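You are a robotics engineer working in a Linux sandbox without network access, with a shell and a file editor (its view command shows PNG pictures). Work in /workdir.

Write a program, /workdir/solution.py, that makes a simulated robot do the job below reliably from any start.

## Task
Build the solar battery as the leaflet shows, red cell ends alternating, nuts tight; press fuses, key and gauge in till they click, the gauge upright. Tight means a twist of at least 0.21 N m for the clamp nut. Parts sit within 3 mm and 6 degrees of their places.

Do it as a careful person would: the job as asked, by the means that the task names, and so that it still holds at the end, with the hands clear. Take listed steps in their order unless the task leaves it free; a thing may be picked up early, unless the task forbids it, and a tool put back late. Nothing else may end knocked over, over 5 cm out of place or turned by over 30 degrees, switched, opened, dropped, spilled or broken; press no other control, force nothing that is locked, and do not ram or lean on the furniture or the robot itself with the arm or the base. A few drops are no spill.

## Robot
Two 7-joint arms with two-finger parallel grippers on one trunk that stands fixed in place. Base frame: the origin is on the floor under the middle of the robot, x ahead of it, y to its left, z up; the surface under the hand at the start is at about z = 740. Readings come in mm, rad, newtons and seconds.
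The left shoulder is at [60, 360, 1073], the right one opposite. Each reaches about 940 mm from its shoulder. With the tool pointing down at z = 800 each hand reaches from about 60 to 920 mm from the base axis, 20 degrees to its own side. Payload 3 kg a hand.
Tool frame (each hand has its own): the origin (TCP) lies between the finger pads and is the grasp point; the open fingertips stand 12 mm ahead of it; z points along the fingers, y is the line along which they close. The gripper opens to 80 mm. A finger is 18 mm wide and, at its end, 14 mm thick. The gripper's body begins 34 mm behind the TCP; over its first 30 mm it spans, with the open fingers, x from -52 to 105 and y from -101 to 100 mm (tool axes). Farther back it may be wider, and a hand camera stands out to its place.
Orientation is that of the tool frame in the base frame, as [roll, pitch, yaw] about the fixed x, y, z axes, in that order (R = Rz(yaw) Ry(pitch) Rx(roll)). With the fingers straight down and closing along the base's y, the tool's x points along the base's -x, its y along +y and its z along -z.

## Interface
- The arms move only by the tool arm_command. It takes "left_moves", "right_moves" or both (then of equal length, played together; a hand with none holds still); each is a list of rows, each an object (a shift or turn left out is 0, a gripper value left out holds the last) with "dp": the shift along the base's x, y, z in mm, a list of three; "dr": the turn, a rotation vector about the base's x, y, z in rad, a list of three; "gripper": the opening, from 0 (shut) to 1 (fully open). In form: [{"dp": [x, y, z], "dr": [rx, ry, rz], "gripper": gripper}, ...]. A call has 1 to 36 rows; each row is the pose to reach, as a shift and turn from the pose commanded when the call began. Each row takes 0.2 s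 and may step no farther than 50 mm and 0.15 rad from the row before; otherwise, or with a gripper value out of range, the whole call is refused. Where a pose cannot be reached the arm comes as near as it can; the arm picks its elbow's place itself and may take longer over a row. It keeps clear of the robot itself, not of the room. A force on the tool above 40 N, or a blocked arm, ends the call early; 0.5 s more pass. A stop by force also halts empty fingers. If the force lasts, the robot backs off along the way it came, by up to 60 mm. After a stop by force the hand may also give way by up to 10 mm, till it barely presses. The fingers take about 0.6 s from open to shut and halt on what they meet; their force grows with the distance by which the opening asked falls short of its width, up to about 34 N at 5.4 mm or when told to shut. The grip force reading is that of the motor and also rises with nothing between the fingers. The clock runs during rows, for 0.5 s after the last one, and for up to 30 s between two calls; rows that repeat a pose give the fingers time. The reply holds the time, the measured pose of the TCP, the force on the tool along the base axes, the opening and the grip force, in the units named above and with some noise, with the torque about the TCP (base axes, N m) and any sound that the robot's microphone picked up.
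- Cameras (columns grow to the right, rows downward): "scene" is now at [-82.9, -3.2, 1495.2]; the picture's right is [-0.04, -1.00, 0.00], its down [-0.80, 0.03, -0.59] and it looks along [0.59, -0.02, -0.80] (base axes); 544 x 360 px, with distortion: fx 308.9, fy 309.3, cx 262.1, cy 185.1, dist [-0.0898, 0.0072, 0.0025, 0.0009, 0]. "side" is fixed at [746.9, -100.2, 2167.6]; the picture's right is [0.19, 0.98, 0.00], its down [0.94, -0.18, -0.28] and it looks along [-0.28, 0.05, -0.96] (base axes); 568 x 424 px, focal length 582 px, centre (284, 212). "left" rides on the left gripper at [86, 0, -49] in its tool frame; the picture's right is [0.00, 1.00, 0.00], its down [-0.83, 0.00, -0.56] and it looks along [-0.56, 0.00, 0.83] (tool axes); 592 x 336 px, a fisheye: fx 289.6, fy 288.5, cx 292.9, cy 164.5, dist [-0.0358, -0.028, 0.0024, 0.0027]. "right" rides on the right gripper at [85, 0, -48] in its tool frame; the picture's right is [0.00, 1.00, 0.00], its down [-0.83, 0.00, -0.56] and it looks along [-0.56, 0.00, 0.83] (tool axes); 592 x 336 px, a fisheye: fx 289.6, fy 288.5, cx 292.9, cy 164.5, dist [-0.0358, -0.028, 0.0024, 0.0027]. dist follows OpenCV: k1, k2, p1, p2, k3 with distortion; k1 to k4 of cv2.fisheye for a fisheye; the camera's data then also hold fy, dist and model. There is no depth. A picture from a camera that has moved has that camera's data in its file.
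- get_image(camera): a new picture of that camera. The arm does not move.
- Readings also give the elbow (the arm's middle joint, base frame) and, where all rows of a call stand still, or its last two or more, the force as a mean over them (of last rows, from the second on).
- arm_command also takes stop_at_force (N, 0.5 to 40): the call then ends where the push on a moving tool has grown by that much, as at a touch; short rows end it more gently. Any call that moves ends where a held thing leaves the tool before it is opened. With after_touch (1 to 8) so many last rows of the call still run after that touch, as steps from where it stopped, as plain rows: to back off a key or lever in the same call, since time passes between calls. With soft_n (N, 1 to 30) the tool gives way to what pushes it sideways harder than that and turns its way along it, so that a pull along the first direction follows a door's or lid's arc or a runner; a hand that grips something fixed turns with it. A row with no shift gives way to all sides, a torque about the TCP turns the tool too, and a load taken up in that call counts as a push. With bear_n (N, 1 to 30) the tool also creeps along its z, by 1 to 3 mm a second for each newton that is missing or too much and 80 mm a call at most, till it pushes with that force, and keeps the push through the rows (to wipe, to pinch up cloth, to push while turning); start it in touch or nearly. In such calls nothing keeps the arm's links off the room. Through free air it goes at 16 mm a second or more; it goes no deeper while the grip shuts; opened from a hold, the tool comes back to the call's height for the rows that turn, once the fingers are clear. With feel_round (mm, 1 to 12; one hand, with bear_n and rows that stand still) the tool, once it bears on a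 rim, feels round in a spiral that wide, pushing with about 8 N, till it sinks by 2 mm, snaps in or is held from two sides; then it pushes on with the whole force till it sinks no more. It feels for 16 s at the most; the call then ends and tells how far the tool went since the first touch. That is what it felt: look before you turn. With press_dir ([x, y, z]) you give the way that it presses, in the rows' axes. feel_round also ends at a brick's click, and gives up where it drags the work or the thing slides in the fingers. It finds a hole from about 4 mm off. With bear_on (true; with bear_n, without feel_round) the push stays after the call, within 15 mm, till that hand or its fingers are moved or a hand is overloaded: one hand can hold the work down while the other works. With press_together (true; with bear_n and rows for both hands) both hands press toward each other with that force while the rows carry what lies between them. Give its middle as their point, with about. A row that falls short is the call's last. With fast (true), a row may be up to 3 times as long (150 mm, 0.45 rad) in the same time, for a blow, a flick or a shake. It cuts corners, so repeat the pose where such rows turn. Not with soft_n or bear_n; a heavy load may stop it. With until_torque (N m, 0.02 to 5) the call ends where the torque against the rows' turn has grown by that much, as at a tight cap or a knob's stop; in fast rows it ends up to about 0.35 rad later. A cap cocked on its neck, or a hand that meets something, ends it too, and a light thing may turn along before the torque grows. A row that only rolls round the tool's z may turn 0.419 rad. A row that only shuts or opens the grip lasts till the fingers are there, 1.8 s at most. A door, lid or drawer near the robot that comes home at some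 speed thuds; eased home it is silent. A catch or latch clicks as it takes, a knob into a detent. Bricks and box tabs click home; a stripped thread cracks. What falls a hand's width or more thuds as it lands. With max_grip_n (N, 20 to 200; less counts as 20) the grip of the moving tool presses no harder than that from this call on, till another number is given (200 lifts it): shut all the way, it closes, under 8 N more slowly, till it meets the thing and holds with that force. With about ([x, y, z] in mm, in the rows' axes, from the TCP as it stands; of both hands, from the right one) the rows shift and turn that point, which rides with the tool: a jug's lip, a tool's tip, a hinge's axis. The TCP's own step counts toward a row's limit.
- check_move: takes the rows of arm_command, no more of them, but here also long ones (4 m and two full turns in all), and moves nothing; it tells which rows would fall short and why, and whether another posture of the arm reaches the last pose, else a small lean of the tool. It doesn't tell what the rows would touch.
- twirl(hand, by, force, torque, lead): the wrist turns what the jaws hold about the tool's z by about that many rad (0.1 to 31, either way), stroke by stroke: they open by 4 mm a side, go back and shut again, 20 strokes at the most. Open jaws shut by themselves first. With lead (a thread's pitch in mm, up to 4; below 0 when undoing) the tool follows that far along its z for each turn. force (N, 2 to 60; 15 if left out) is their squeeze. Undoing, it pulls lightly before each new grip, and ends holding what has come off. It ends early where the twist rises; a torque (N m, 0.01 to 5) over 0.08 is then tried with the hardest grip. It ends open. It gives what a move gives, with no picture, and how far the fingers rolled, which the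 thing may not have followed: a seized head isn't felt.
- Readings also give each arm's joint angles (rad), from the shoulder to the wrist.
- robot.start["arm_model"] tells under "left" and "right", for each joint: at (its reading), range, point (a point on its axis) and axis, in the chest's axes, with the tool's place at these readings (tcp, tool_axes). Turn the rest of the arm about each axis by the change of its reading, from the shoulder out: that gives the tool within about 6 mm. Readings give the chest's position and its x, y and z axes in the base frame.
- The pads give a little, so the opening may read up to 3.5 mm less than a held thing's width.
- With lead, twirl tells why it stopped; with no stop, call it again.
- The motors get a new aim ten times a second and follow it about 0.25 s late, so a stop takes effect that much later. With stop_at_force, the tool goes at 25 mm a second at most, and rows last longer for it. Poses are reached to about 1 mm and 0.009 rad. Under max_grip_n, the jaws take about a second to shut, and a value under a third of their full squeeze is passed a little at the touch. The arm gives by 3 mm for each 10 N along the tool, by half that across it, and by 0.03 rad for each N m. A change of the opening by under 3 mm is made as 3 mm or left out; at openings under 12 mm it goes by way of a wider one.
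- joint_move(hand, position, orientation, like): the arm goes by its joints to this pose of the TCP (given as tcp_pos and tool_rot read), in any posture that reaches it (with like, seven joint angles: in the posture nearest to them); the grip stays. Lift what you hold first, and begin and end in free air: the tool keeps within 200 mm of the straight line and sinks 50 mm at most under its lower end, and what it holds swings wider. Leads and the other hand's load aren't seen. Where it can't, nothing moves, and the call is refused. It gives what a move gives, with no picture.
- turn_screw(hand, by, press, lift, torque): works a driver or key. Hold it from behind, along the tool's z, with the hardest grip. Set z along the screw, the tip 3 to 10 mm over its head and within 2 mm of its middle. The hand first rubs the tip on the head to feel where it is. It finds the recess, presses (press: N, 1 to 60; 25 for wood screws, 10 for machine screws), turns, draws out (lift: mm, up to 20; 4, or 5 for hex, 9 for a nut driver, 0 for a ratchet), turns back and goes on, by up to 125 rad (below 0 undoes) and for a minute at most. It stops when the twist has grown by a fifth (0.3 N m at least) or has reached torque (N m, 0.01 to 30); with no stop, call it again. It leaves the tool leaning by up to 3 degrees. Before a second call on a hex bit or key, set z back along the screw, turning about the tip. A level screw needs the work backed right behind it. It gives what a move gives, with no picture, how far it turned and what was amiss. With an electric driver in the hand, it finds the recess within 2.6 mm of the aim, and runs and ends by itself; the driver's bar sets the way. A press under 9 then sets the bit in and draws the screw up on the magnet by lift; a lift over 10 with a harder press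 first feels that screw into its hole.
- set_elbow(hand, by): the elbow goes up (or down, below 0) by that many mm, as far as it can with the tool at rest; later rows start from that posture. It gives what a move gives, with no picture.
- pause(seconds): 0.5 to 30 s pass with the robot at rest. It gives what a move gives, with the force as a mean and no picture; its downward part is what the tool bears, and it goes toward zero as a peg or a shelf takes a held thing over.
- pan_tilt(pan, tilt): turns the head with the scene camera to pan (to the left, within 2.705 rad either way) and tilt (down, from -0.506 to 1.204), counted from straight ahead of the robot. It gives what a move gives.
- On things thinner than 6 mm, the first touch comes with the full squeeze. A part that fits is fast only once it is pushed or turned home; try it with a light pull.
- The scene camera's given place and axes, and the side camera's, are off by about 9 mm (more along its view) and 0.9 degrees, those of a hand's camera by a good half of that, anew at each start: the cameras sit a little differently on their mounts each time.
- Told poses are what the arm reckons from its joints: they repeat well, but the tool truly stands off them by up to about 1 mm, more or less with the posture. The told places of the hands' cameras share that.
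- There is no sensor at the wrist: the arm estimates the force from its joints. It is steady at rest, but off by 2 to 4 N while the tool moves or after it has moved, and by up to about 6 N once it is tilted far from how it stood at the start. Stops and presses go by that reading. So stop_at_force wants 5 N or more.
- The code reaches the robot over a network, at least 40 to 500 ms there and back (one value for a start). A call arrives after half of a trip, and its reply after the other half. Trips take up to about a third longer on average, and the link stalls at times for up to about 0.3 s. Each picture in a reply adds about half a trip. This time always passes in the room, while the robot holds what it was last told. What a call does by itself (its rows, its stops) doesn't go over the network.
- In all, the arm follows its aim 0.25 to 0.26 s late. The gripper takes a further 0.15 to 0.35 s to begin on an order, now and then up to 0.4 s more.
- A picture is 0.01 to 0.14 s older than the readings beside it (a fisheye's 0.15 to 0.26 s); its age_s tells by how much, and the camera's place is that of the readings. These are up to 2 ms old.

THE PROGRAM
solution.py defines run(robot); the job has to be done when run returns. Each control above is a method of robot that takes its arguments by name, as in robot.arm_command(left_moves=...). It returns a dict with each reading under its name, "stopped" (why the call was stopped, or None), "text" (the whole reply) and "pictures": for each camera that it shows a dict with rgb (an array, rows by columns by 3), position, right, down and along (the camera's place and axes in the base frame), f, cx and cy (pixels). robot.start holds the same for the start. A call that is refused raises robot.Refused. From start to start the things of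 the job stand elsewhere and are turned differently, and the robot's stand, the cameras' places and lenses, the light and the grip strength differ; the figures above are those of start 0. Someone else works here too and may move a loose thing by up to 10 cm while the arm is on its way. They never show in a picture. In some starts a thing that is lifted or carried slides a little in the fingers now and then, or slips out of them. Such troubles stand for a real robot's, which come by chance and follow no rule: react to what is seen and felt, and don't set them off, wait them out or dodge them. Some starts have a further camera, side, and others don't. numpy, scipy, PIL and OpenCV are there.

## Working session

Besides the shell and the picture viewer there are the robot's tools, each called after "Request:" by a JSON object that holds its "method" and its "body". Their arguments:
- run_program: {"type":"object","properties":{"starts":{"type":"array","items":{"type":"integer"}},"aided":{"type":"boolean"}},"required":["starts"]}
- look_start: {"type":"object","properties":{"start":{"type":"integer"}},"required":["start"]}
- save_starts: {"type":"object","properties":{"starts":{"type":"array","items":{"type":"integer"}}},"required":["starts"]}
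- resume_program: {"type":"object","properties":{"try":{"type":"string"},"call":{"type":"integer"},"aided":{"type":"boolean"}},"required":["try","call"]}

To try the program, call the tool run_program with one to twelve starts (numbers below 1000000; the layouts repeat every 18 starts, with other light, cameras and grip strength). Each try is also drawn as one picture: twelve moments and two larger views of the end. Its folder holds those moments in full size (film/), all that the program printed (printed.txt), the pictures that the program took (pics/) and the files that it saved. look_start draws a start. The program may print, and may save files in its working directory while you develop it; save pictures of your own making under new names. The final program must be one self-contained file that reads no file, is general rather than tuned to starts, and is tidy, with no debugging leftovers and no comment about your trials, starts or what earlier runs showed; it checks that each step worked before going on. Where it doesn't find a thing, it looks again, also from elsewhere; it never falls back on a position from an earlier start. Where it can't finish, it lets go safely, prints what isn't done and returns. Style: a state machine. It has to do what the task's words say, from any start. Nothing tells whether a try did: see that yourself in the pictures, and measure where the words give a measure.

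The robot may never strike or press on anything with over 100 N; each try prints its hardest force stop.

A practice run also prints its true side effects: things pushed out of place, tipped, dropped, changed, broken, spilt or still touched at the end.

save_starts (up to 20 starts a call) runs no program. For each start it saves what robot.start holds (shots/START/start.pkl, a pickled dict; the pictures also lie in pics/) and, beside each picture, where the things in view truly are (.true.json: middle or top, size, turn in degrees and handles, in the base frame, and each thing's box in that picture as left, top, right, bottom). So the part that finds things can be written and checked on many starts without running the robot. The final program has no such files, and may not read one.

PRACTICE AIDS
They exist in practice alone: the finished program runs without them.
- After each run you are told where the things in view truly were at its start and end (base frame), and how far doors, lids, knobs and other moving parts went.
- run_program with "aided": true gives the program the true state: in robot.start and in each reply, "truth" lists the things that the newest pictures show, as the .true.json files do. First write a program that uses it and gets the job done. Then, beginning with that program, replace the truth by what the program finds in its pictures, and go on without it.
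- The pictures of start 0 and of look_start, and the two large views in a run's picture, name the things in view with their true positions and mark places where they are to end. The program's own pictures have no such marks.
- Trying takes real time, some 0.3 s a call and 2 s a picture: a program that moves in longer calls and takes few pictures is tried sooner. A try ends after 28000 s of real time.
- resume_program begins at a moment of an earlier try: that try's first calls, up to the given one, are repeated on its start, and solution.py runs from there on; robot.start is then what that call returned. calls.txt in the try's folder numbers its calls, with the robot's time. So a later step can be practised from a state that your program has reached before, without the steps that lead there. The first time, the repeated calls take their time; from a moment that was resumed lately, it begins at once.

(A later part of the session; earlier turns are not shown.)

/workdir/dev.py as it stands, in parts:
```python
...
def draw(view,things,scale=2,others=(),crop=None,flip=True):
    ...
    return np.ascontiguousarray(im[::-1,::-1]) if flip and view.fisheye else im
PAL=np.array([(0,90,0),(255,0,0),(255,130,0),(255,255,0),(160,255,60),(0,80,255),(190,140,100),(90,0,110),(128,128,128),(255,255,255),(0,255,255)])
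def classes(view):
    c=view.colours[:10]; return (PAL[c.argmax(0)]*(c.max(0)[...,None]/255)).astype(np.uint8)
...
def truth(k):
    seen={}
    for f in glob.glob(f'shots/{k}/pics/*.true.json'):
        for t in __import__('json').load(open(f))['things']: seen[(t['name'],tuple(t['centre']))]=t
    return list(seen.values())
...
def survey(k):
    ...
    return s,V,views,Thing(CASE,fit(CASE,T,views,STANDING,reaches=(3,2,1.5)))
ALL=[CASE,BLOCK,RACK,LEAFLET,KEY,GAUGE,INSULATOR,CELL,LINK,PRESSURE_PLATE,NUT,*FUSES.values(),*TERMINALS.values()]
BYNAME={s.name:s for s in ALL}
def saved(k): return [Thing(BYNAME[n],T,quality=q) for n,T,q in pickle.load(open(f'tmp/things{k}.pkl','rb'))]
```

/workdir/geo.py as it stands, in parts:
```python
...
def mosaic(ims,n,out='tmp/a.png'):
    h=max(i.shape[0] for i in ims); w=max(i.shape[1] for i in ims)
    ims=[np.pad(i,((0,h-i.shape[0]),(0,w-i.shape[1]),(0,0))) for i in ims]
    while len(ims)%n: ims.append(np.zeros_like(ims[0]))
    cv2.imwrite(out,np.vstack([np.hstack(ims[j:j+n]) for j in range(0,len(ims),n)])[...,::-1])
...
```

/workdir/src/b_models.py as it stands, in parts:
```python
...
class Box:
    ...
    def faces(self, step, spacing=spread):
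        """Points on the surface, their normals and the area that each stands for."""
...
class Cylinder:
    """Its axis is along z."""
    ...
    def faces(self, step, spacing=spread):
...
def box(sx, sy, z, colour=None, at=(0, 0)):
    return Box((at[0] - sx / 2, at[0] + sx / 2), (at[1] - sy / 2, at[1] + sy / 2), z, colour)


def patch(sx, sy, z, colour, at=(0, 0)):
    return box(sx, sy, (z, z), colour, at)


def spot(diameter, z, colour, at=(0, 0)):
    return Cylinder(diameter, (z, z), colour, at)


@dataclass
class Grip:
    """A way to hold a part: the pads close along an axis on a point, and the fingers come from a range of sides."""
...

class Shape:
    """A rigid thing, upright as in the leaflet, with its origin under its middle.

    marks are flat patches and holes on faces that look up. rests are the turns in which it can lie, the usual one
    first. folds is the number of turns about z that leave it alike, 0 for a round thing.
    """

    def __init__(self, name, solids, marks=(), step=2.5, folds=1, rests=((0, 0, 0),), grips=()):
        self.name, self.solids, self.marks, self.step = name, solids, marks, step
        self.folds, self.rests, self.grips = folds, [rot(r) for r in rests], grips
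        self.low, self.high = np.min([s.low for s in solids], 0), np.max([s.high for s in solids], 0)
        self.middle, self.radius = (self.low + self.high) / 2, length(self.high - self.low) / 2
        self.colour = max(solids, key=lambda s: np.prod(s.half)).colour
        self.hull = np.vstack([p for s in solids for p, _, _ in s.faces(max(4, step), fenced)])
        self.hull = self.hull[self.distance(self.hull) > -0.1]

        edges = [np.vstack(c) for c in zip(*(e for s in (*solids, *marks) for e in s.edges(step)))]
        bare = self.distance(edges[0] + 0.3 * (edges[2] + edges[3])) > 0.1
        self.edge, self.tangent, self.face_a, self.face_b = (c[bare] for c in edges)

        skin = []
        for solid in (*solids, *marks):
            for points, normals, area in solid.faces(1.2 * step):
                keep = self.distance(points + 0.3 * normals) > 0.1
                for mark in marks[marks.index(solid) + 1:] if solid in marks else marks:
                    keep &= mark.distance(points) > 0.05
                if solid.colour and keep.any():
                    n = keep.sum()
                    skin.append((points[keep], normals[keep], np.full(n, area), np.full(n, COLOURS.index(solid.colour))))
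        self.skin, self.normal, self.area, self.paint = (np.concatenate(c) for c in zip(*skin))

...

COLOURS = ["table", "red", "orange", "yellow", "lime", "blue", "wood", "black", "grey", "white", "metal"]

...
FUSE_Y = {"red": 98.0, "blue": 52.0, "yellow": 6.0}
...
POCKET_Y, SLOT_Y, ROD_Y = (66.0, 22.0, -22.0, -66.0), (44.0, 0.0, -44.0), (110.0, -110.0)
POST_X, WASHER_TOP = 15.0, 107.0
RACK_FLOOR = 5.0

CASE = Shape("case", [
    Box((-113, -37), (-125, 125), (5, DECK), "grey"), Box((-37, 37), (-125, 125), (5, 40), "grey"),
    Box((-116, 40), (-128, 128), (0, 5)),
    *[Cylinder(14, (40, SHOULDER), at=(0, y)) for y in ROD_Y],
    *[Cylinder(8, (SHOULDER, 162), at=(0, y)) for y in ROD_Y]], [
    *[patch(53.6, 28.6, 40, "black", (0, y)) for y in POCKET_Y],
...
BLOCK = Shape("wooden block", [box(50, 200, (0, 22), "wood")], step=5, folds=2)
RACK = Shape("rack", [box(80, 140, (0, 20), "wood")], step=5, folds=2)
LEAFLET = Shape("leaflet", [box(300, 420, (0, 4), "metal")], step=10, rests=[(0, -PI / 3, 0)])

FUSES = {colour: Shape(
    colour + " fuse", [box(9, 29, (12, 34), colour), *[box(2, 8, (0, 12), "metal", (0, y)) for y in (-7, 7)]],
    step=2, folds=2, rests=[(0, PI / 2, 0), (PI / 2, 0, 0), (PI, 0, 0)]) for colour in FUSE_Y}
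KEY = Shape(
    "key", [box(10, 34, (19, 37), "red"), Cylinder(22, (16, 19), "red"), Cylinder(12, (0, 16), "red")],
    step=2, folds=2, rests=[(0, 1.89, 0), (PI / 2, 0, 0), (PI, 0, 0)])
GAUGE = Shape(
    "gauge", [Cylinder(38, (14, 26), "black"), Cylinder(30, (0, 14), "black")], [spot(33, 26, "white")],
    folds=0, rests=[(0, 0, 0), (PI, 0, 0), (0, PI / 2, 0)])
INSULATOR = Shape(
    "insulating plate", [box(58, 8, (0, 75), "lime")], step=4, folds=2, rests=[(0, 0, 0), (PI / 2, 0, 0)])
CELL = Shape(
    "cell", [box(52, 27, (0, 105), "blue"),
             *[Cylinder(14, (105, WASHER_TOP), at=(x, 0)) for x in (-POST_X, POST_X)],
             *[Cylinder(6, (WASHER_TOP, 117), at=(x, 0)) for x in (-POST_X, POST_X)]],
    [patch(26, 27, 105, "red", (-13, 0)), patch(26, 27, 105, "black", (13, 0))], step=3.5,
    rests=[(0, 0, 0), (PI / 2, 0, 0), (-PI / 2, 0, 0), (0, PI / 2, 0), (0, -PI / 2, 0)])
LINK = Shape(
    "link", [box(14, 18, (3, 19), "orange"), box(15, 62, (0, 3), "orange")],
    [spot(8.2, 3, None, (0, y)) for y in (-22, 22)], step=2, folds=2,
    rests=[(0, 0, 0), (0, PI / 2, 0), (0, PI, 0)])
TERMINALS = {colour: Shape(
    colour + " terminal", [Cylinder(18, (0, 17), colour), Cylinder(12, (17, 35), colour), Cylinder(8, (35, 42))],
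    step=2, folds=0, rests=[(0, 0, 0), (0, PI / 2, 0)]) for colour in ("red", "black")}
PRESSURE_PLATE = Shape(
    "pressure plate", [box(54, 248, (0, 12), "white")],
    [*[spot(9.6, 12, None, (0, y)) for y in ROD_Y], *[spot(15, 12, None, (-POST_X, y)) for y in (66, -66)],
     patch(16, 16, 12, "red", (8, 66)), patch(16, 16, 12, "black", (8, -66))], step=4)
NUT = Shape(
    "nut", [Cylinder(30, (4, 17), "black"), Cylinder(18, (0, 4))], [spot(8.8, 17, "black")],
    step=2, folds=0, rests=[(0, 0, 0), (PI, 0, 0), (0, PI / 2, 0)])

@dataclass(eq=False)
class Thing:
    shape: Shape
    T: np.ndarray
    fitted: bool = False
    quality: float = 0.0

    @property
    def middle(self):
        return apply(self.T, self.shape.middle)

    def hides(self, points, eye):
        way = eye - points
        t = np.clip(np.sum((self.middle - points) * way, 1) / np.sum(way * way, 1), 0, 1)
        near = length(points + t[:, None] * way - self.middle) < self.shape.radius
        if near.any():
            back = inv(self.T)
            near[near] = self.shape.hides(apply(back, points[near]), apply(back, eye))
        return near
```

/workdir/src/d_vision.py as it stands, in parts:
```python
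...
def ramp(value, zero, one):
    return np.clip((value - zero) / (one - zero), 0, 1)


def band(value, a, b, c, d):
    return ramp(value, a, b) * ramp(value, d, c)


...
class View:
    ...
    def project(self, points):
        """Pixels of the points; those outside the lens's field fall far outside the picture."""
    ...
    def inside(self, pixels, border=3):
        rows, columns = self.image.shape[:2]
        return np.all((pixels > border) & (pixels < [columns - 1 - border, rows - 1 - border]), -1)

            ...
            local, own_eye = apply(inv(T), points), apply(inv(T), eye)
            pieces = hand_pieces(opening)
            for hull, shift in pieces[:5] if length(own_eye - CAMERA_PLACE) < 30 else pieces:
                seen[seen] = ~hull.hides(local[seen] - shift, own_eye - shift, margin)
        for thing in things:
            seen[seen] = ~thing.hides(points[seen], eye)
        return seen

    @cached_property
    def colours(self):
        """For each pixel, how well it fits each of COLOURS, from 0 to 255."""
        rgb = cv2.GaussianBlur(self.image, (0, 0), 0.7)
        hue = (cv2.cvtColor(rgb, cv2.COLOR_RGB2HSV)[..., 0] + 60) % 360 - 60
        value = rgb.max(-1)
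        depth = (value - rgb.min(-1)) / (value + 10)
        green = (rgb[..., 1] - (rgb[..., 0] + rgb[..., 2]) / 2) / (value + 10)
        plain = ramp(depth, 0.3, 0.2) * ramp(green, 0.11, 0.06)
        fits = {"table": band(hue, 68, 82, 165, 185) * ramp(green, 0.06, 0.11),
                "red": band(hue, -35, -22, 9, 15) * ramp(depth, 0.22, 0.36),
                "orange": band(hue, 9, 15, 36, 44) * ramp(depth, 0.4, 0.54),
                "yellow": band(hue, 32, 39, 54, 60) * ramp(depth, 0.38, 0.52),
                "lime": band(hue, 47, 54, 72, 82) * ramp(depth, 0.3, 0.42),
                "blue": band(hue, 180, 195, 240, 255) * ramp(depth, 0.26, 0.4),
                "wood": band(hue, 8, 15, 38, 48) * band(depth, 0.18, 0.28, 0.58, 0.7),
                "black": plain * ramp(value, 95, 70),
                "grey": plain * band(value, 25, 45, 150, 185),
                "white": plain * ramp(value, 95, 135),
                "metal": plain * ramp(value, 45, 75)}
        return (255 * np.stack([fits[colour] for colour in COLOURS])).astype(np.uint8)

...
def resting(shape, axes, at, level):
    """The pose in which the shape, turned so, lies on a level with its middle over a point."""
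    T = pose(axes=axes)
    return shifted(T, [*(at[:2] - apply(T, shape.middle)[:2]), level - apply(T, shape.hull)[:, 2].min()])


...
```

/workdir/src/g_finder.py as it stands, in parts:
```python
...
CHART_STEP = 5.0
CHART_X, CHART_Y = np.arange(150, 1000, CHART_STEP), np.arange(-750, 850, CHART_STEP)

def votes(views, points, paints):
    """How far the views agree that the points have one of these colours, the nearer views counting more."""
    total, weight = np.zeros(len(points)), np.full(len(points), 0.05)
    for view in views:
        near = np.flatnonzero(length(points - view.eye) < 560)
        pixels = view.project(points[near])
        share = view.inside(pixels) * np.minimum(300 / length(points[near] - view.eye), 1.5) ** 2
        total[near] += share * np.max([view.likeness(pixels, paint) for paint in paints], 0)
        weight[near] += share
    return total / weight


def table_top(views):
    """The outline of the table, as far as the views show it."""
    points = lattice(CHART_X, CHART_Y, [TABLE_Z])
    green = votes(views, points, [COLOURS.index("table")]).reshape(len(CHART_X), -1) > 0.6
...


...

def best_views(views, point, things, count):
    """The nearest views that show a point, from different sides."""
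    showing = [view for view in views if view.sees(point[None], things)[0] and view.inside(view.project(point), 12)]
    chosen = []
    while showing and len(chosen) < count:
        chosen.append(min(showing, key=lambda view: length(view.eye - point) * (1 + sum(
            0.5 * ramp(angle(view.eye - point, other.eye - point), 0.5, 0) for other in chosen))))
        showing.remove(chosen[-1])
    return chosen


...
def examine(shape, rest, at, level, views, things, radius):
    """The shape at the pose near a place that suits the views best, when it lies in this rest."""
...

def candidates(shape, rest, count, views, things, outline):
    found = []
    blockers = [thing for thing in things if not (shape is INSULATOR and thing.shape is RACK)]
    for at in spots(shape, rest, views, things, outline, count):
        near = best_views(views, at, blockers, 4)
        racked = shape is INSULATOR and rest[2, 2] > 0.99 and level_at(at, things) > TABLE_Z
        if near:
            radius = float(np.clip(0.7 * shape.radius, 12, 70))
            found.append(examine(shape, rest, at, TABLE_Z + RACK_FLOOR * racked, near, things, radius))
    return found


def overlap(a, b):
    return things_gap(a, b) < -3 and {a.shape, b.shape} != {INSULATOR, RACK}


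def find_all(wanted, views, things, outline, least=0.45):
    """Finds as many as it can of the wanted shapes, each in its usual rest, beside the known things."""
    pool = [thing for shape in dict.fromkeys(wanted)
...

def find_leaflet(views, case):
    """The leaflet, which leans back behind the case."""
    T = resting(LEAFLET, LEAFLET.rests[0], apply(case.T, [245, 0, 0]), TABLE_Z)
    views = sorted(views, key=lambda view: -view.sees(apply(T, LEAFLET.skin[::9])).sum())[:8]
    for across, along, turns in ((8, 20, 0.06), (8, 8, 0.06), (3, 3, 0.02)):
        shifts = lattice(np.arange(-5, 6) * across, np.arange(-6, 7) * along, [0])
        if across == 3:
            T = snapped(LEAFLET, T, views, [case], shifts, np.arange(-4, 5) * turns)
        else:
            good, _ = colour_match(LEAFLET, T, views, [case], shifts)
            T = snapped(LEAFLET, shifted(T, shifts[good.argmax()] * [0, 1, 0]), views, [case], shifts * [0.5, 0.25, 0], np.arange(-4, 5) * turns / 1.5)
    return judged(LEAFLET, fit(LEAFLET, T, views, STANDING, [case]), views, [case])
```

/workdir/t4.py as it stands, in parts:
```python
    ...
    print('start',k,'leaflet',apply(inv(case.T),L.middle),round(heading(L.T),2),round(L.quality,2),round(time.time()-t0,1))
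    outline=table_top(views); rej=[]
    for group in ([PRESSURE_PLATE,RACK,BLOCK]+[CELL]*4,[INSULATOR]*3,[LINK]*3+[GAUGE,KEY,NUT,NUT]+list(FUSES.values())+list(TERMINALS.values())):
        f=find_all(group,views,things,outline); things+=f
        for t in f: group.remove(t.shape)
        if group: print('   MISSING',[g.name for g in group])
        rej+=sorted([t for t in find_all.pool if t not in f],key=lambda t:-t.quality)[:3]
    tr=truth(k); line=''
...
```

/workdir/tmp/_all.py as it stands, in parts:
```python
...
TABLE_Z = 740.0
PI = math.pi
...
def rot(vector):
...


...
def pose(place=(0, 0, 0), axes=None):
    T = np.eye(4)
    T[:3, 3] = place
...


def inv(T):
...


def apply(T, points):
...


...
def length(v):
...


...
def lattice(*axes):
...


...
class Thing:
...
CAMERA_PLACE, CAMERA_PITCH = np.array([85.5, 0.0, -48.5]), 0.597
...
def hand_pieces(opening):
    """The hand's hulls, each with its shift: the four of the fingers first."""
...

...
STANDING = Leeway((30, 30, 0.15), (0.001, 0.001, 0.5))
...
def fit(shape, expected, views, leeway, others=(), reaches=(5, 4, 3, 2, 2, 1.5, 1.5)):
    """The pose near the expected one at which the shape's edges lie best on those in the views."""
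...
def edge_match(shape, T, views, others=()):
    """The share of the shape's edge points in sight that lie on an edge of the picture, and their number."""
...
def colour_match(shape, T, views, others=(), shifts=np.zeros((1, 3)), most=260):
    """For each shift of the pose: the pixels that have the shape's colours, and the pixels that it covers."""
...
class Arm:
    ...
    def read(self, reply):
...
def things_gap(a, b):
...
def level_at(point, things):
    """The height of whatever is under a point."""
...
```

View /workdir/tmp/a.png

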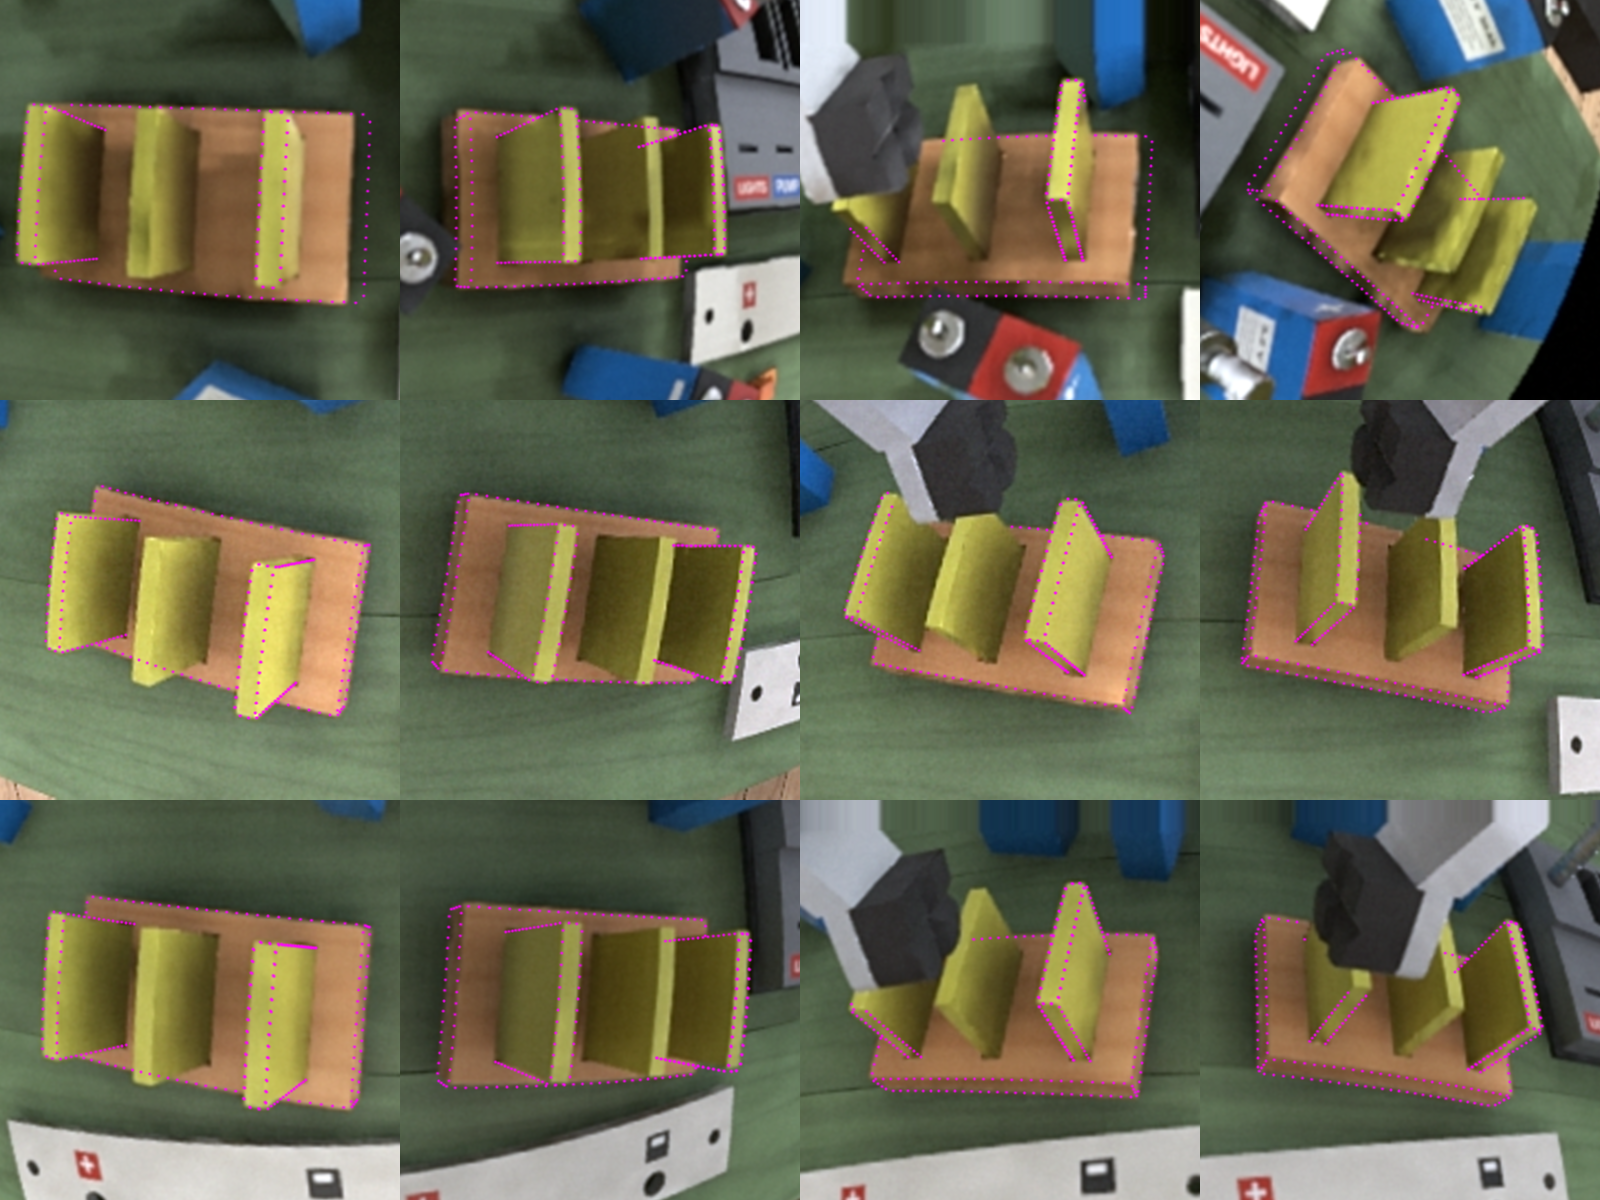

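```bash
cd /workdir && python3 - <<'EOF'
p='src/g_finder.py'; s=open(p).read()
old=s[s.index("def votes("):s.index("def best_views(")]
new='''class Chart:
    """What a set of views shows on the table beside the known things."""

    def __init__(self, views, things):
        self.views, self.things = views, list(things)
        self.open = [~view.covered(things) for view in views]
        points = lattice(CHART_X, CHART_Y, [TABLE_Z])
        green = self.votes(points, [COLOURS.index("table")]).reshape(len(CHART_X), -1) > 0.6
        green = points[ndimage.binary_opening(green, iterations=2).ravel(), :2]
        outline = ConvexHull(green, qhull_options="QJ").equations if len(green) > 3 else np.array([[0, 0, 1.0]])
        self.on_table = (points[:, :2] @ outline[:, :2].T + outline[:, 2]).max(1) < -3

    def add(self, things):
        self.things += things
        self.open = [was & ~view.covered(things) for was, view in zip(self.open, self.views)]

    def votes(self, points, paints):
        """How far the views agree that the points have one of these colours, the nearer views counting more."""
        total, weight = np.zeros(len(points)), np.full(len(points), 0.2)
        for view, unexplained in zip(self.views, self.open):
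            distance = length(points - view.eye)
            near = np.flatnonzero(distance < 520)
            pixels = view.project(points[near])
            index = view.index(pixels)
            share = view.inside(pixels) * unexplained[index] * np.minimum(300 / distance[near], 1.5) ** 2
            total[near] += share * np.max([view.colours[paint][index] for paint in paints], 0) / 255
            weight[near] += share
        return total / weight

    def spots(self, shape, rest, count):
        """The places at which the views show most of the shape's colours."""
        lying = apply(resting(shape, rest, np.zeros(3), TABLE_Z), shape.hull)
        extent = np.ptp(lying, axis=0)
        points = lattice(CHART_X, CHART_Y, [TABLE_Z + max(0.6 * extent[2], extent[2] - 40)])
        painted = np.bincount(shape.paint, shape.area, len(COLOURS)) / shape.area.sum()
        paints = [k for k, colour in enumerate(COLOURS) if colour == shape.colour or painted[k] > 0.08 and colour != "metal"]
        chart = np.zeros(len(points))
        chart[self.on_table] = self.votes(points[self.on_table], paints)
        chart = ndimage.gaussian_filter(chart.reshape(len(CHART_X), -1), 0.25 * extent[:2].min() / CHART_STEP).ravel()
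        found, least = [], max(0.2, 0.4 * chart.max())
        while len(found) < count and chart.max() > least:
            found.append(points[chart.argmax()])
            chart[length(points - found[-1]) < 6 + 0.6 * extent[:2].max()] = 0
        return found

    def candidates(self, shape, rest, count):
        found = []
        for at in self.spots(shape, rest, count):
            near = best_views(self.views, at, self.things, 4)
            racked = shape is INSULATOR and rest[2, 2] > 0.99 and level_at(at, self.things) > TABLE_Z
            if near:
                radius = float(np.clip(0.7 * shape.radius, 12, 70))
                found.append(examine(shape, rest, at, TABLE_Z + RACK_FLOOR * racked, near, self.things, radius))
        return found

    def find(self, wanted, least=0.5):
        """Finds as many as it can of the wanted shapes, each in its usual rest, and adds them to the known things."""
        pool = [thing for shape in dict.fromkeys(wanted)
                for thing in self.candidates(shape, shape.rests[0], wanted.count(shape) + 3)]
        wanted, found = list(wanted), []
        for thing in sorted(pool, key=lambda thing: -thing.quality):
            if thing.quality > least and thing.shape in wanted and not any(overlap(thing, t) for t in self.things + found):
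                wanted.remove(thing.shape)
                found.append(thing)
        self.add(found)
        self.pool = pool
        return found


'''
s=s.replace(old,new)
old=s[s.index("def candidates(shape, rest, count, views"):s.index("def find_leaflet(")]
new='''def overlap(a, b):
    deep = things_gap(a, b) < -3 or length(a.middle - b.middle) < 0.5 * np.min([t.shape.high - t.shape.low for t in (a, b)]) + 6
    return deep and {a.shape, b.shape} != {INSULATOR, RACK}


'''
s=s.replace(old,new)
open(p,'w').write(s)

p='src/d_vision.py'; s=open(p).read()
s=s.replace('''    @cached_property
    def colours(self):''','''    def covered(self, things):
        """The pixels that the things or the hands take up."""
        mask = np.zeros(self.image.shape[:2], np.uint8)
        clouds = [apply(thing.T, wire) for thing in things for wire in thing.shape.wires]
        for T, opening in self.hands:
            own = length(apply(inv(T), self.eye) - CAMERA_PLACE) < 30
            clouds += [apply(T, hull.wire + shift) for hull, shift in hand_pieces(opening)[:4 if own else None]]
        for cloud in clouds:
            pixels = self.project(cloud)
            pixels = np.rint(pixels[pixels[:, 0] > -1000]).astype(np.int32)
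            if len(pixels) > 2:
                cv2.fillConvexPoly(mask, cv2.convexHull(pixels), 1)
        return cv2.dilate(mask, np.ones((5, 5), np.uint8)) > 0

    @cached_property
    def colours(self):''')
open(p,'w').write(s)

p='src/b_models.py'; s=open(p).read()
s=s.replace('''        self.hull = np.vstack([p for s in solids for p, _, _ in s.faces(max(4, step), fenced)])
''','''        self.wires = [np.vstack([p for p, _, _ in s.faces(12, fenced)]) for s in solids]
        self.hull = np.vstack([p for s in solids for p, _, _ in s.faces(max(4, step), fenced)])
''')
s=s.replace('''LEAFLET = Shape(''','''FULL_RACK = Shape(
    "full rack", [*RACK.solids, *[box(58, 8, (20, RACK_FLOOR + 75), "lime", (0, y)) for y in RACK_Y]], step=5, folds=2)
LEAFLET = Shape(''')
s=s.replace("RACK_FLOOR = 5.0","RACK_FLOOR, RACK_Y = 5.0, (45.0, 0.0, -45.0)")
open(p,'w').write(s)

s=open('t4.py').read()
s=s.replace("outline=table_top(views); rej=[]","chart=Chart(views,things); rej=[]")
s=s.replace("([PRESSURE_PLATE,RACK,BLOCK]+[CELL]*4,[INSULATOR]*3,[LINK]*3+[GAUGE,KEY,NUT,NUT]+list(FUSES.values())+list(TERMINALS.values()))","([PRESSURE_PLATE,FULL_RACK,BLOCK]+[CELL]*4,[LINK]*3+[GAUGE,KEY,NUT,NUT]+list(FUSES.values())+list(TERMINALS.values()))")
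s=s.replace("f=find_all(group,views,things,outline)","f=chart.find(group)").replace("find_all.pool if t not in f]","chart.pool if t not in f and not any(u.shape is t.shape and overlap(u,t) for u in f)]")
open('t4.py','w').write(s)
s=open('dev.py').read().replace("ALL=[CASE,","ALL=[FULL_RACK,CASE,"); open('dev.py','w').write(s)
EOF
(python3 t4.py 0 1 2  > tmp/o1 2>&1 & python3 t4.py 3 5 16 > tmp/o2 2>&1; wait); cat tmp/o1 tmp/o2
```

```text
start 0 leaflet [252.98  -2.28 131.29] 0.14 0.78 1.9
   MISSING ['black terminal']
    woock 0.89 celll 0.79(0.3) celll 0.76(0.8) celll 0.76(1.0) fulck 0.76 prete 0.67(1.1) celll 0.60(2.8) linnk 0.84(0.2) yelse 0.81 linnk 0.80(1.2) linnk 0.79(1.1) bluse 0.78 redse 0.75(2.0) nutut 0.74(1.9) keyey 0.72 gauge 0.70 nutut 0.68(0.9) redal 0.67(1.0) 
    rej [('pressure plate', 0.43), ('red terminal', 0.51), ('red terminal', 0.5), ('key', 0.46)] 26.6
start 1 leaflet [242.41 -90.78 131.77] -0.13 0.78 2.0
   MISSING ['black terminal']
    woock 0.93 prete 0.86(0.4) celll 0.83(0.5) celll 0.82(0.4) celll 0.79(1.2) fulck 0.78 celll 0.67(1.4) yelse 0.84 redse 0.80(0.9) linnk 0.80(0.7) linnk 0.80(1.3) linnk 0.76(1.6) nutut 0.75(1.4) nutut 0.73(1.0) bluse 0.71 gauge 0.69 keyey 0.67 redal 0.64(1.2) 
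    rej [('full rack', 0.47), ('link', 0.51), ('red terminal', 0.49), ('link', 0.48)] 25.8
start 2 leaflet [ 224.92 -114.74  131.31] 0.18 0.8 1.9
   MISSING ['red fuse', 'black terminal']
    woock 0.83 prete 0.82(0.3) fulck 0.80 celll 0.79(1.7) celll 0.78(2.8) celll 0.75(0.9) celll 0.68(1.3) bluse 0.79 linnk 0.78(0.9) yelse 0.76 linnk 0.75(0.8) linnk 0.75(1.6) nutut 0.70(0.8) nutut 0.67(0.7) keyey 0.67 redal 0.67(1.6) gauge 0.66 
    rej [('red fuse', 0.66), ('red fuse', 0.5), ('black terminal', 0.47)] 25.3
start 3 leaflet [234.22 -89.16 132.12] 0.01 0.86 1.6
   MISSING ['black terminal']
    woock 0.91 prete 0.90(0.7) celll 0.80(1.6) fulck 0.78 celll 0.77(1.1) celll 0.74(2.5) celll 0.68(2.7) bluse 0.81 linnk 0.80(1.5) redse 0.79(1.2) linnk 0.78(1.5) linnk 0.78(1.2) yelse 0.77 nutut 0.75(1.8) nutut 0.72(1.7) gauge 0.69 keyey 0.69 redal 0.65(0.2) 
    rej [('pressure plate', 0.58), ('full rack', 0.48), ('link', 0.56), ('red fuse', 0.5), ('red fuse', 0.49)] 25.9
start 5 leaflet [248.26 109.74 131.54] -0.09 0.78 2.4
   MISSING ['black terminal']
    woock 0.85 celll 0.77(0.4) celll 0.76(0.5) prete 0.75(3.3) celll 0.73(0.8) fulck 0.72 celll 0.64(0.9) linnk 0.82(0.6) linnk 0.81(0.7) bluse 0.79 redse 0.75(0.4) linnk 0.75(0.7) nutut 0.74(1.2) yelse 0.72 gauge 0.69 nutut 0.69(1.0) keyey 0.63 redal 0.63(0.9) 
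    rej [('full rack', 0.5), ('wooden block', 0.42), ('red fuse', 0.53), ('link', 0.52), ('link', 0.52)] 28.9
start 16 leaflet [236.77  83.38 131.95] 0.06 0.77 1.6
   MISSING ['black terminal']
    woock 0.90 fulck 0.79 celll 0.78(0.2) prete 0.75(0.9) celll 0.72(1.6) celll 0.64(0.8) celll 0.60(1.2) linnk 0.81(1.6) linnk 0.80(1.8) linnk 0.78(1.8) nutut 0.76(1.6) nutut 0.76(2.1) yelse 0.75 redse 0.75(0.7) bluse 0.71 keyey 0.64 gauge 0.61 redal 0.60(0.5) 
    rej [('full rack', 0.6), ('link', 0.5), ('red fuse', 0.5), ('link', 0.48)] 24.5
```

```bash
cd /workdir && cat > t5.py <<'EOF'
from dev import *
ims=[]
for k in (0,1,3):
    s,V,views,case=survey(k); th=saved(k)
    x=[t for t in truth(k) if t['name']=='black terminal'][0]
    b=Thing(TERMINALS['black'],pose([*x['centre'][:2],740]))
    vs=best_views(views,b.middle,th,4); b.T=fit(b.shape,b.T,vs,STANDING,th,(2,2,1.5))
    print(colour_match(b.shape,b.T,vs,th),edge_match(b.shape,b.T,vs,th))
    r=[t for t in th if t.shape is TERMINALS['red']][0]; ky=[t for t in th if t.shape is KEY][0]
    for v in vs[:2]:
        ims.append(draw(v,[b],5,crop=(b.middle,130)))
        c=cv2.resize(classes(v),None,fx=5,fy=5,interpolation=0); p=(v.project(b.middle)+.5)*5
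        ims.append(cv2.getRectSubPix(c,(260,260),tuple(p))[::-1,::-1])
    for t in (r,ky): ims.append(draw(best_views(views,t.middle,th[:5],1)[0],[t],5,crop=(t.middle,130)))
mosaic(ims,6)
EOF
python3 t5.py
```

```text
(array([463.61]), np.float64(914.7250152351562)) (np.float64(0.6694247316871532), 327)
(array([415.3]), np.float64(1114.350440035687)) (np.float64(0.6217180946240262), 398)
(array([486.52]), np.float64(1197.6609166717658)) (np.float64(0.650437301931859), 357)
```

View /workdir/tmp/a.png

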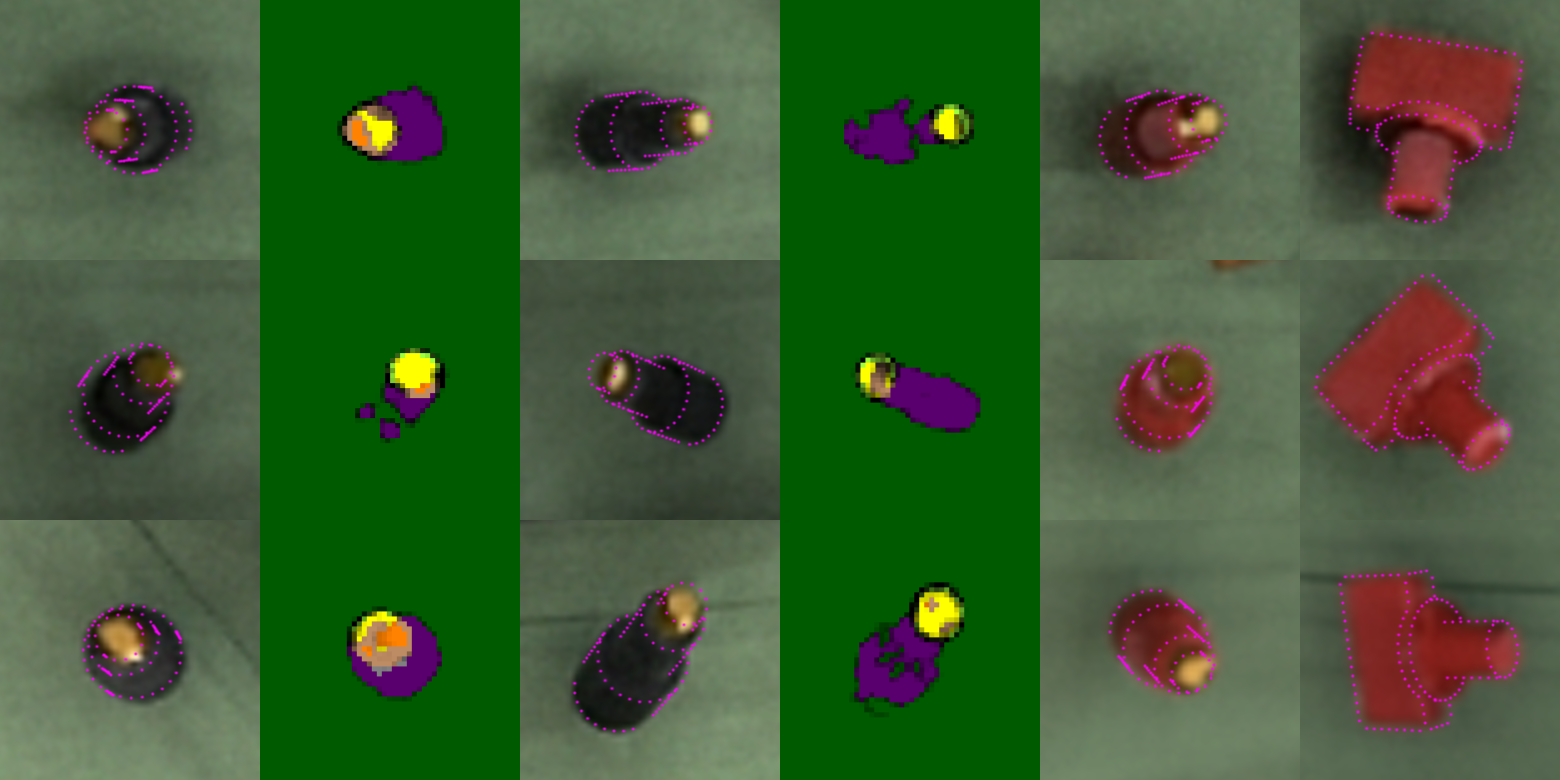

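```bash
cd /workdir && python3 - <<'EOF'
p='src/d_vision.py'; s=open(p).read()
s=s.replace('''        green = (rgb[..., 1] - (rgb[..., 0] + rgb[..., 2]) / 2) / (value + 10)
        plain = ramp(depth, 0.3, 0.2) * ramp(green, 0.11, 0.06)
        fits = {"table": band(hue, 68, 82, 165, 185) * ramp(green, 0.06, 0.11),
''','''        green = (rgb[..., 1] - (rgb[..., 0] + rgb[..., 2]) / 2) / (value + 50)
        plain = ramp(depth * (value + 10) / (value + 25), 0.27, 0.19) * ramp(green, 0.085, 0.055)
        fits = {"table": band(hue, 68, 82, 165, 185) * ramp(green, 0.045, 0.08),
''')
s=s.replace('''                "metal": plain * ramp(value, 45, 75)}''','''                "brass": band(hue, 12, 22, 65, 80) * ramp(depth, 0.15, 0.3),
                "metal": plain * ramp(value, 45, 75)}''')
open(p,'w').write(s)

p='src/b_models.py'; s=open(p).read()
s=s.replace('"white", "metal"]','"white", "brass", "metal"]')
old=s[s.index("@dataclass\nclass Grip:"):s.index("class Shape:")]
new='''@dataclass(eq=False)
class Grip:
    """A way to hold a part: the tool's pose in the part's frame, and the width between the pads."""
    T: np.ndarray
    width: float
    cost: float


def grips(tips, closing, approach, width, leans=(), cost=0.0, turns=2):
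    """The fingers come along approach till their tips reach a point, at each of the turns about that line and
    leaning either way about the line along which they close."""
    found = []
    for k, lean in itertools.product(range(turns), (0, *leans, *-np.array(leans))):
        y = rot(approach * 2 * PI * k / turns) @ closing
        z = rot(y * lean) @ approach
        pad = np.array(tips) - approach * (9 * math.cos(lean) + 8.5 * abs(math.sin(lean)))
        found.append(Grip(pose(pad - 3 * z, np.array([np.cross(y, z), y, z]).T), width, cost + 6 * abs(lean)))
    return found


'''
s=s.replace(old,new)
old=s[s.index("FUSES = {colour: Shape("):s.index("@dataclass(eq=False)\nclass Thing")]
new='''LEANS = (0.15, 0.3, 0.45)
FUSES = {colour: Shape(
    colour + " fuse", [box(9, 29, (12, 34), colour), *[box(2, 8, (0, 12), "metal", (0, y)) for y in (-7, 7)]],
    step=2, folds=2, rests=[(0, PI / 2, 0), (PI / 2, 0, 0), (PI, 0, 0)],
    grips=[*grips((0, 0, 18), X, -Z, 9, LEANS), *grips((0, 0, 23), Y, -Z, 29, LEANS, 6),
           *[grip for s in (-1, 1) for z, cost in ((12, 1.5), (15, 0.7), (18, 0), (24, 0.5))
             for grip in grips((3 * s, 0, z), Y, s * X, 29, LEANS, cost)]]) for colour in FUSE_Y}
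KEY = Shape(
    "key", [box(10, 34, (19, 37), "red"), Cylinder(22, (16, 19), "red"), Cylinder(12, (0, 16), "red")],
    step=2, folds=2, rests=[(0, 1.89, 0), (PI / 2, 0, 0), (PI, 0, 0)],
    grips=[*grips((0, 0, 21), X, -Z, 10, LEANS),
           *[grip for s in (-1, 1) for z, depth, cost in ((21, 7.5, 1), (24, 6.5, 0.5), (27, 5.5, 0), (24, 4, 2))
             for grip in grips((depth * s, 0, z), Y, s * X, 34, (0.15, 0.32, 0.5), cost)]])
GAUGE = Shape(
    "gauge", [Cylinder(38, (14, 26), "black"), Cylinder(30, (0, 14), "black")], [spot(33, 26, "white")],
    folds=0, rests=[(0, 0, 0), (PI, 0, 0), (0, PI / 2, 0)], grips=grips((0, 0, 16.5), Y, -Z, 38, LEANS[:2], turns=16))
INSULATOR = Shape(
    "insulating plate", [box(58, 8, (0, 75), "lime")], step=4, folds=2, rests=[(0, 0, 0), (PI / 2, 0, 0)],
    grips=[*grips((0, 0, 56), X, -Z, 58, LEANS), *grips((0, 0, 56), Y, -Z, 8, LEANS, 1)])
CELL = Shape(
    "cell", [box(52, 27, (0, 105), "blue"),
             *[Cylinder(14, (105, WASHER_TOP), "metal", (x, 0)) for x in (-POST_X, POST_X)],
             *[Cylinder(6, (WASHER_TOP, 117), "metal", (x, 0)) for x in (-POST_X, POST_X)]],
    [patch(26, 27, 105, "red", (-13, 0)), patch(26, 27, 105, "black", (13, 0))], step=3.5,
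    rests=[(0, 0, 0), (PI / 2, 0, 0), (-PI / 2, 0, 0), (0, PI / 2, 0), (0, -PI / 2, 0)],
    grips=[*grips((0, 0, 84), X, -Z, 52, LEANS), *grips((0, 0, 86), Y, -Z, 27, LEANS, 1)])
LINK = Shape(
    "link", [box(14, 18, (3, 19), "orange"), box(15, 62, (0, 3), "orange")],
    [spot(8.2, 3, None, (0, y)) for y in (-22, 22)], step=2, folds=2, rests=[(0, 0, 0), (0, PI / 2, 0), (0, PI, 0)],
    grips=[*grips((0, 0, 5), X, -Z, 14, LEANS), *grips((0, 0, 5), Y, -Z, 18, LEANS, 3)])
TERMINALS = {colour: Shape(
    colour + " terminal", [Cylinder(18, (0, 17), colour), Cylinder(12, (17, 35), colour), Cylinder(8, (35, 42), "brass")],
    step=2, folds=0, rests=[(0, 0, 0), (0, PI / 2, 0)],
    grips=grips((0, 0, 18.5), Y, -Z, 12, LEANS[:2], turns=12)) for colour in ("red", "black")}
PRESSURE_PLATE = Shape(
    "pressure plate", [box(54, 248, (0, 12), "white")],
    [*[spot(9.6, 12, None, (0, y)) for y in ROD_Y], *[spot(15, 12, None, (-POST_X, y)) for y in (66, -66)],
     patch(16, 16, 12, "red", (8, 66)), patch(16, 16, 12, "black", (8, -66))], step=4,
    grips=[grip for y in (0, -12, 12) for grip in grips((0, y, 1.5), X, -Z, 54, LEANS[:2], abs(y) / 3)])
NUT = Shape(
    "nut", [Cylinder(30, (4, 17), "black"), Cylinder(18, (0, 4))], [spot(8.8, 17, "black")],
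    step=2, folds=0, rests=[(0, 0, 0), (PI, 0, 0), (0, PI / 2, 0)], grips=grips((0, 0, 5), Y, -Z, 30, turns=12))


'''
s=s.replace(old,new)
open(p,'w').write(s)
p='src/g_finder.py'; s=open(p).read()
s=s.replace('''colour == shape.colour or painted[k] > 0.08 and colour != "metal"]''','''colour == shape.colour or painted[k] > 0.12 and colour != "metal"]''')
open(p,'w').write(s)
EOF
sed -i 's/(0,255,255)\])/(0,255,255),(0,255,255)])/' dev.py
(python3 t4.py 0 1 2 4 6 > tmp/o1 2>&1 & python3 t4.py 3 5 16 8 11 14 > tmp/o2 2>&1; wait); cat tmp/o1 tmp/o2
```

```text
start 0 leaflet [252.98  -2.28 131.29] 0.14 0.78 1.8
   MISSING ['black terminal']
    woock 0.89 celll 0.79(0.3) celll 0.76(1.0) celll 0.76(0.8) fulck 0.76 celll 0.71(0.7) prete 0.67(1.1) linnk 0.84(0.2) yelse 0.82 linnk 0.80(1.2) nutut 0.79(1.9) linnk 0.79(1.1) bluse 0.79 redse 0.75(2.0) gauge 0.74 nutut 0.74(0.9) keyey 0.72 redal 0.68(1.0) 
    rej [('pressure plate', 0.43), ('key', 0.46), ('link', 0.46), ('red terminal', 0.46)] 28.3
start 1 leaflet [242.41 -90.78 131.77] -0.13 0.78 2.0
    woock 0.93 prete 0.86(0.4) celll 0.83(0.5) celll 0.82(0.4) celll 0.79(1.2) fulck 0.78 celll 0.67(1.4) yelse 0.84 redse 0.80(0.9) linnk 0.80(0.7) linnk 0.80(1.3) nutut 0.79(1.4) nutut 0.78(1.0) linnk 0.76(1.6) gauge 0.73 bluse 0.71 keyey 0.67 redal 0.65(1.2) blaal 0.63(0.7) 
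    rej [('full rack', 0.47), ('link', 0.51), ('link', 0.48), ('red terminal', 0.45)] 27.0
start 2 leaflet [ 224.92 -114.74  131.31] 0.18 0.8 1.9
   MISSING ['red fuse', 'black terminal']
    woock 0.83 prete 0.82(0.3) fulck 0.80 celll 0.78(1.7) celll 0.76(2.8) celll 0.75(0.5) celll 0.50(3.2) bluse 0.79 linnk 0.78(0.9) yelse 0.77 linnk 0.75(0.8) linnk 0.75(1.6) nutut 0.72(1.1) nutut 0.71(0.7) gauge 0.69 redal 0.67(1.6) keyey 0.67 
    rej [('red fuse', 0.66), ('key', 0.46), ('red terminal', 0.44)] 24.9
start 4 leaflet [266.35 -26.32 131.43] 0.05 0.73 1.5
   MISSING ['black terminal']
    woock 0.87 prete 0.87(1.2) fulck 0.80 celll 0.75(0.9) celll 0.74(1.6) celll 0.72(2.1) celll 0.66(1.6) linnk 0.82(0.7) linnk 0.82(0.8) linnk 0.81(1.0) nutut 0.80(1.0) nutut 0.79(0.3) bluse 0.79 redse 0.78(1.2) yelse 0.72 redal 0.71(1.0) gauge 0.67 keyey 0.63 
    rej [('wooden block', 0.48), ('black terminal', 0.49), ('key', 0.48), ('black terminal', 0.45)] 27.1
start 6 leaflet [251.34  24.86 131.31] -0.14 0.76 1.8
   MISSING ['black terminal']
    woock 0.89 prete 0.88(1.8) celll 0.70(1.8) celll 0.69(2.0) celll 0.66(0.3) fulck 0.61 celll 0.59(2.9) redse 0.80(2.1) bluse 0.80 nutut 0.78(3.0) yelse 0.77 linnk 0.76(1.3) nutut 0.75(1.0) linnk 0.72(2.3) gauge 0.69 redal 0.69(2.5) keyey 0.65 linnk 0.64(1.8) 
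    rej [('full rack', 0.41), ('red fuse', 0.47), ('link', 0.47), ('key', 0.47)] 28.3
start 3 leaflet [234.22 -89.16 132.12] 0.01 0.86 1.8
   MISSING ['black terminal']
    woock 0.91 prete 0.90(0.7) celll 0.79(1.6) fulck 0.78 celll 0.77(1.1) celll 0.74(2.5) celll 0.68(2.7) bluse 0.81 linnk 0.80(1.5) nutut 0.79(1.9) redse 0.79(1.2) linnk 0.78(1.5) linnk 0.78(1.2) nutut 0.77(1.7) yelse 0.77 gauge 0.73 keyey 0.69 redal 0.66(0.2) 
    rej [('pressure plate', 0.58), ('full rack', 0.48), ('link', 0.56), ('red fuse', 0.5), ('red fuse', 0.49)] 28.6
start 5 leaflet [248.26 109.74 131.54] -0.09 0.78 2.8
   MISSING ['black terminal']
    woock 0.85 celll 0.77(0.4) prete 0.75(3.3) celll 0.74(0.5) celll 0.74(0.8) fulck 0.72 celll 0.71(0.7) linnk 0.82(0.6) linnk 0.81(0.7) nutut 0.79(1.2) bluse 0.79 redse 0.75(0.4) linnk 0.75(0.7) nutut 0.73(1.0) gauge 0.72 yelse 0.72 redal 0.64(0.9) keyey 0.63 
    rej [('full rack', 0.5), ('wooden block', 0.42), ('red fuse', 0.53), ('link', 0.52), ('link', 0.52)] 29.6
start 16 leaflet [236.77  83.38 131.95] 0.06 0.78 1.7
    woock 0.90 fulck 0.79 celll 0.77(0.2) prete 0.75(0.9) celll 0.71(1.6) celll 0.62(1.0) celll 0.61(1.1) nutut 0.82(2.0) linnk 0.81(1.6) nutut 0.80(1.6) linnk 0.80(1.8) linnk 0.78(1.8) yelse 0.76 redse 0.75(0.7) bluse 0.71 keyey 0.64 gauge 0.64 redal 0.61(0.5) blaal 0.61(1.0) 
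    rej [('full rack', 0.6), ('link', 0.5), ('red fuse', 0.5), ('link', 0.48)] 25.8
start 8 leaflet [238.46  37.77 132.12] 0.05 0.77 1.1
   MISSING ['black terminal']
    woock 0.83 prete 0.82(1.3) celll 0.81(0.4) celll 0.79(0.7) fulck 0.76 celll 0.69(0.2) celll 0.58(2.2) yelse 0.83 redse 0.75(0.5) bluse 0.75 linnk 0.74(0.4) nutut 0.74(0.8) linnk 0.72(1.0) nutut 0.71(1.3) keyey 0.70 gauge 0.70 redal 0.69(0.8) linnk 0.68(1.1) 
    rej [('red fuse', 0.5), ('black terminal', 0.46), ('nut', 0.45)] 29.1
start 11 leaflet [223.55   8.49 132.38] -0.01 0.84 1.8
   MISSING ['black terminal']
    woock 0.89 prete 0.88(1.4) fulck 0.81 celll 0.78(0.6) celll 0.75(0.3) celll 0.73(0.9) celll 0.73(1.2) linnk 0.82(1.0) bluse 0.78 linnk 0.78(0.5) yelse 0.76 redse 0.75(0.9) nutut 0.73(0.5) linnk 0.73(1.0) gauge 0.73 nutut 0.73(0.6) redal 0.68(1.3) keyey 0.68 
    rej [('wooden block', 0.4), ('red fuse', 0.47), ('red terminal', 0.42), ('red terminal', 0.42)] 26.7
start 14 leaflet [231.22 -38.68 131.51] -0.07 0.78 0.9
   MISSING ['black terminal']
    woock 0.82 fulck 0.81 celll 0.65(1.7) celll 0.64(1.4) prete 0.63(2.3) celll 0.58(1.8) celll 0.57(1.5) linnk 0.71(2.5) yelse 0.70 redal 0.68(0.4) linnk 0.67(1.6) linnk 0.66(2.1) keyey 0.65 nutut 0.63(1.9) bluse 0.62 redse 0.62(3.1) nutut 0.62(2.5) gauge 0.61 
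    rej [('wooden block', 0.49), ('full rack', 0.47), ('red fuse', 0.52), ('link', 0.45), ('red terminal', 0.45)] 19.0
```

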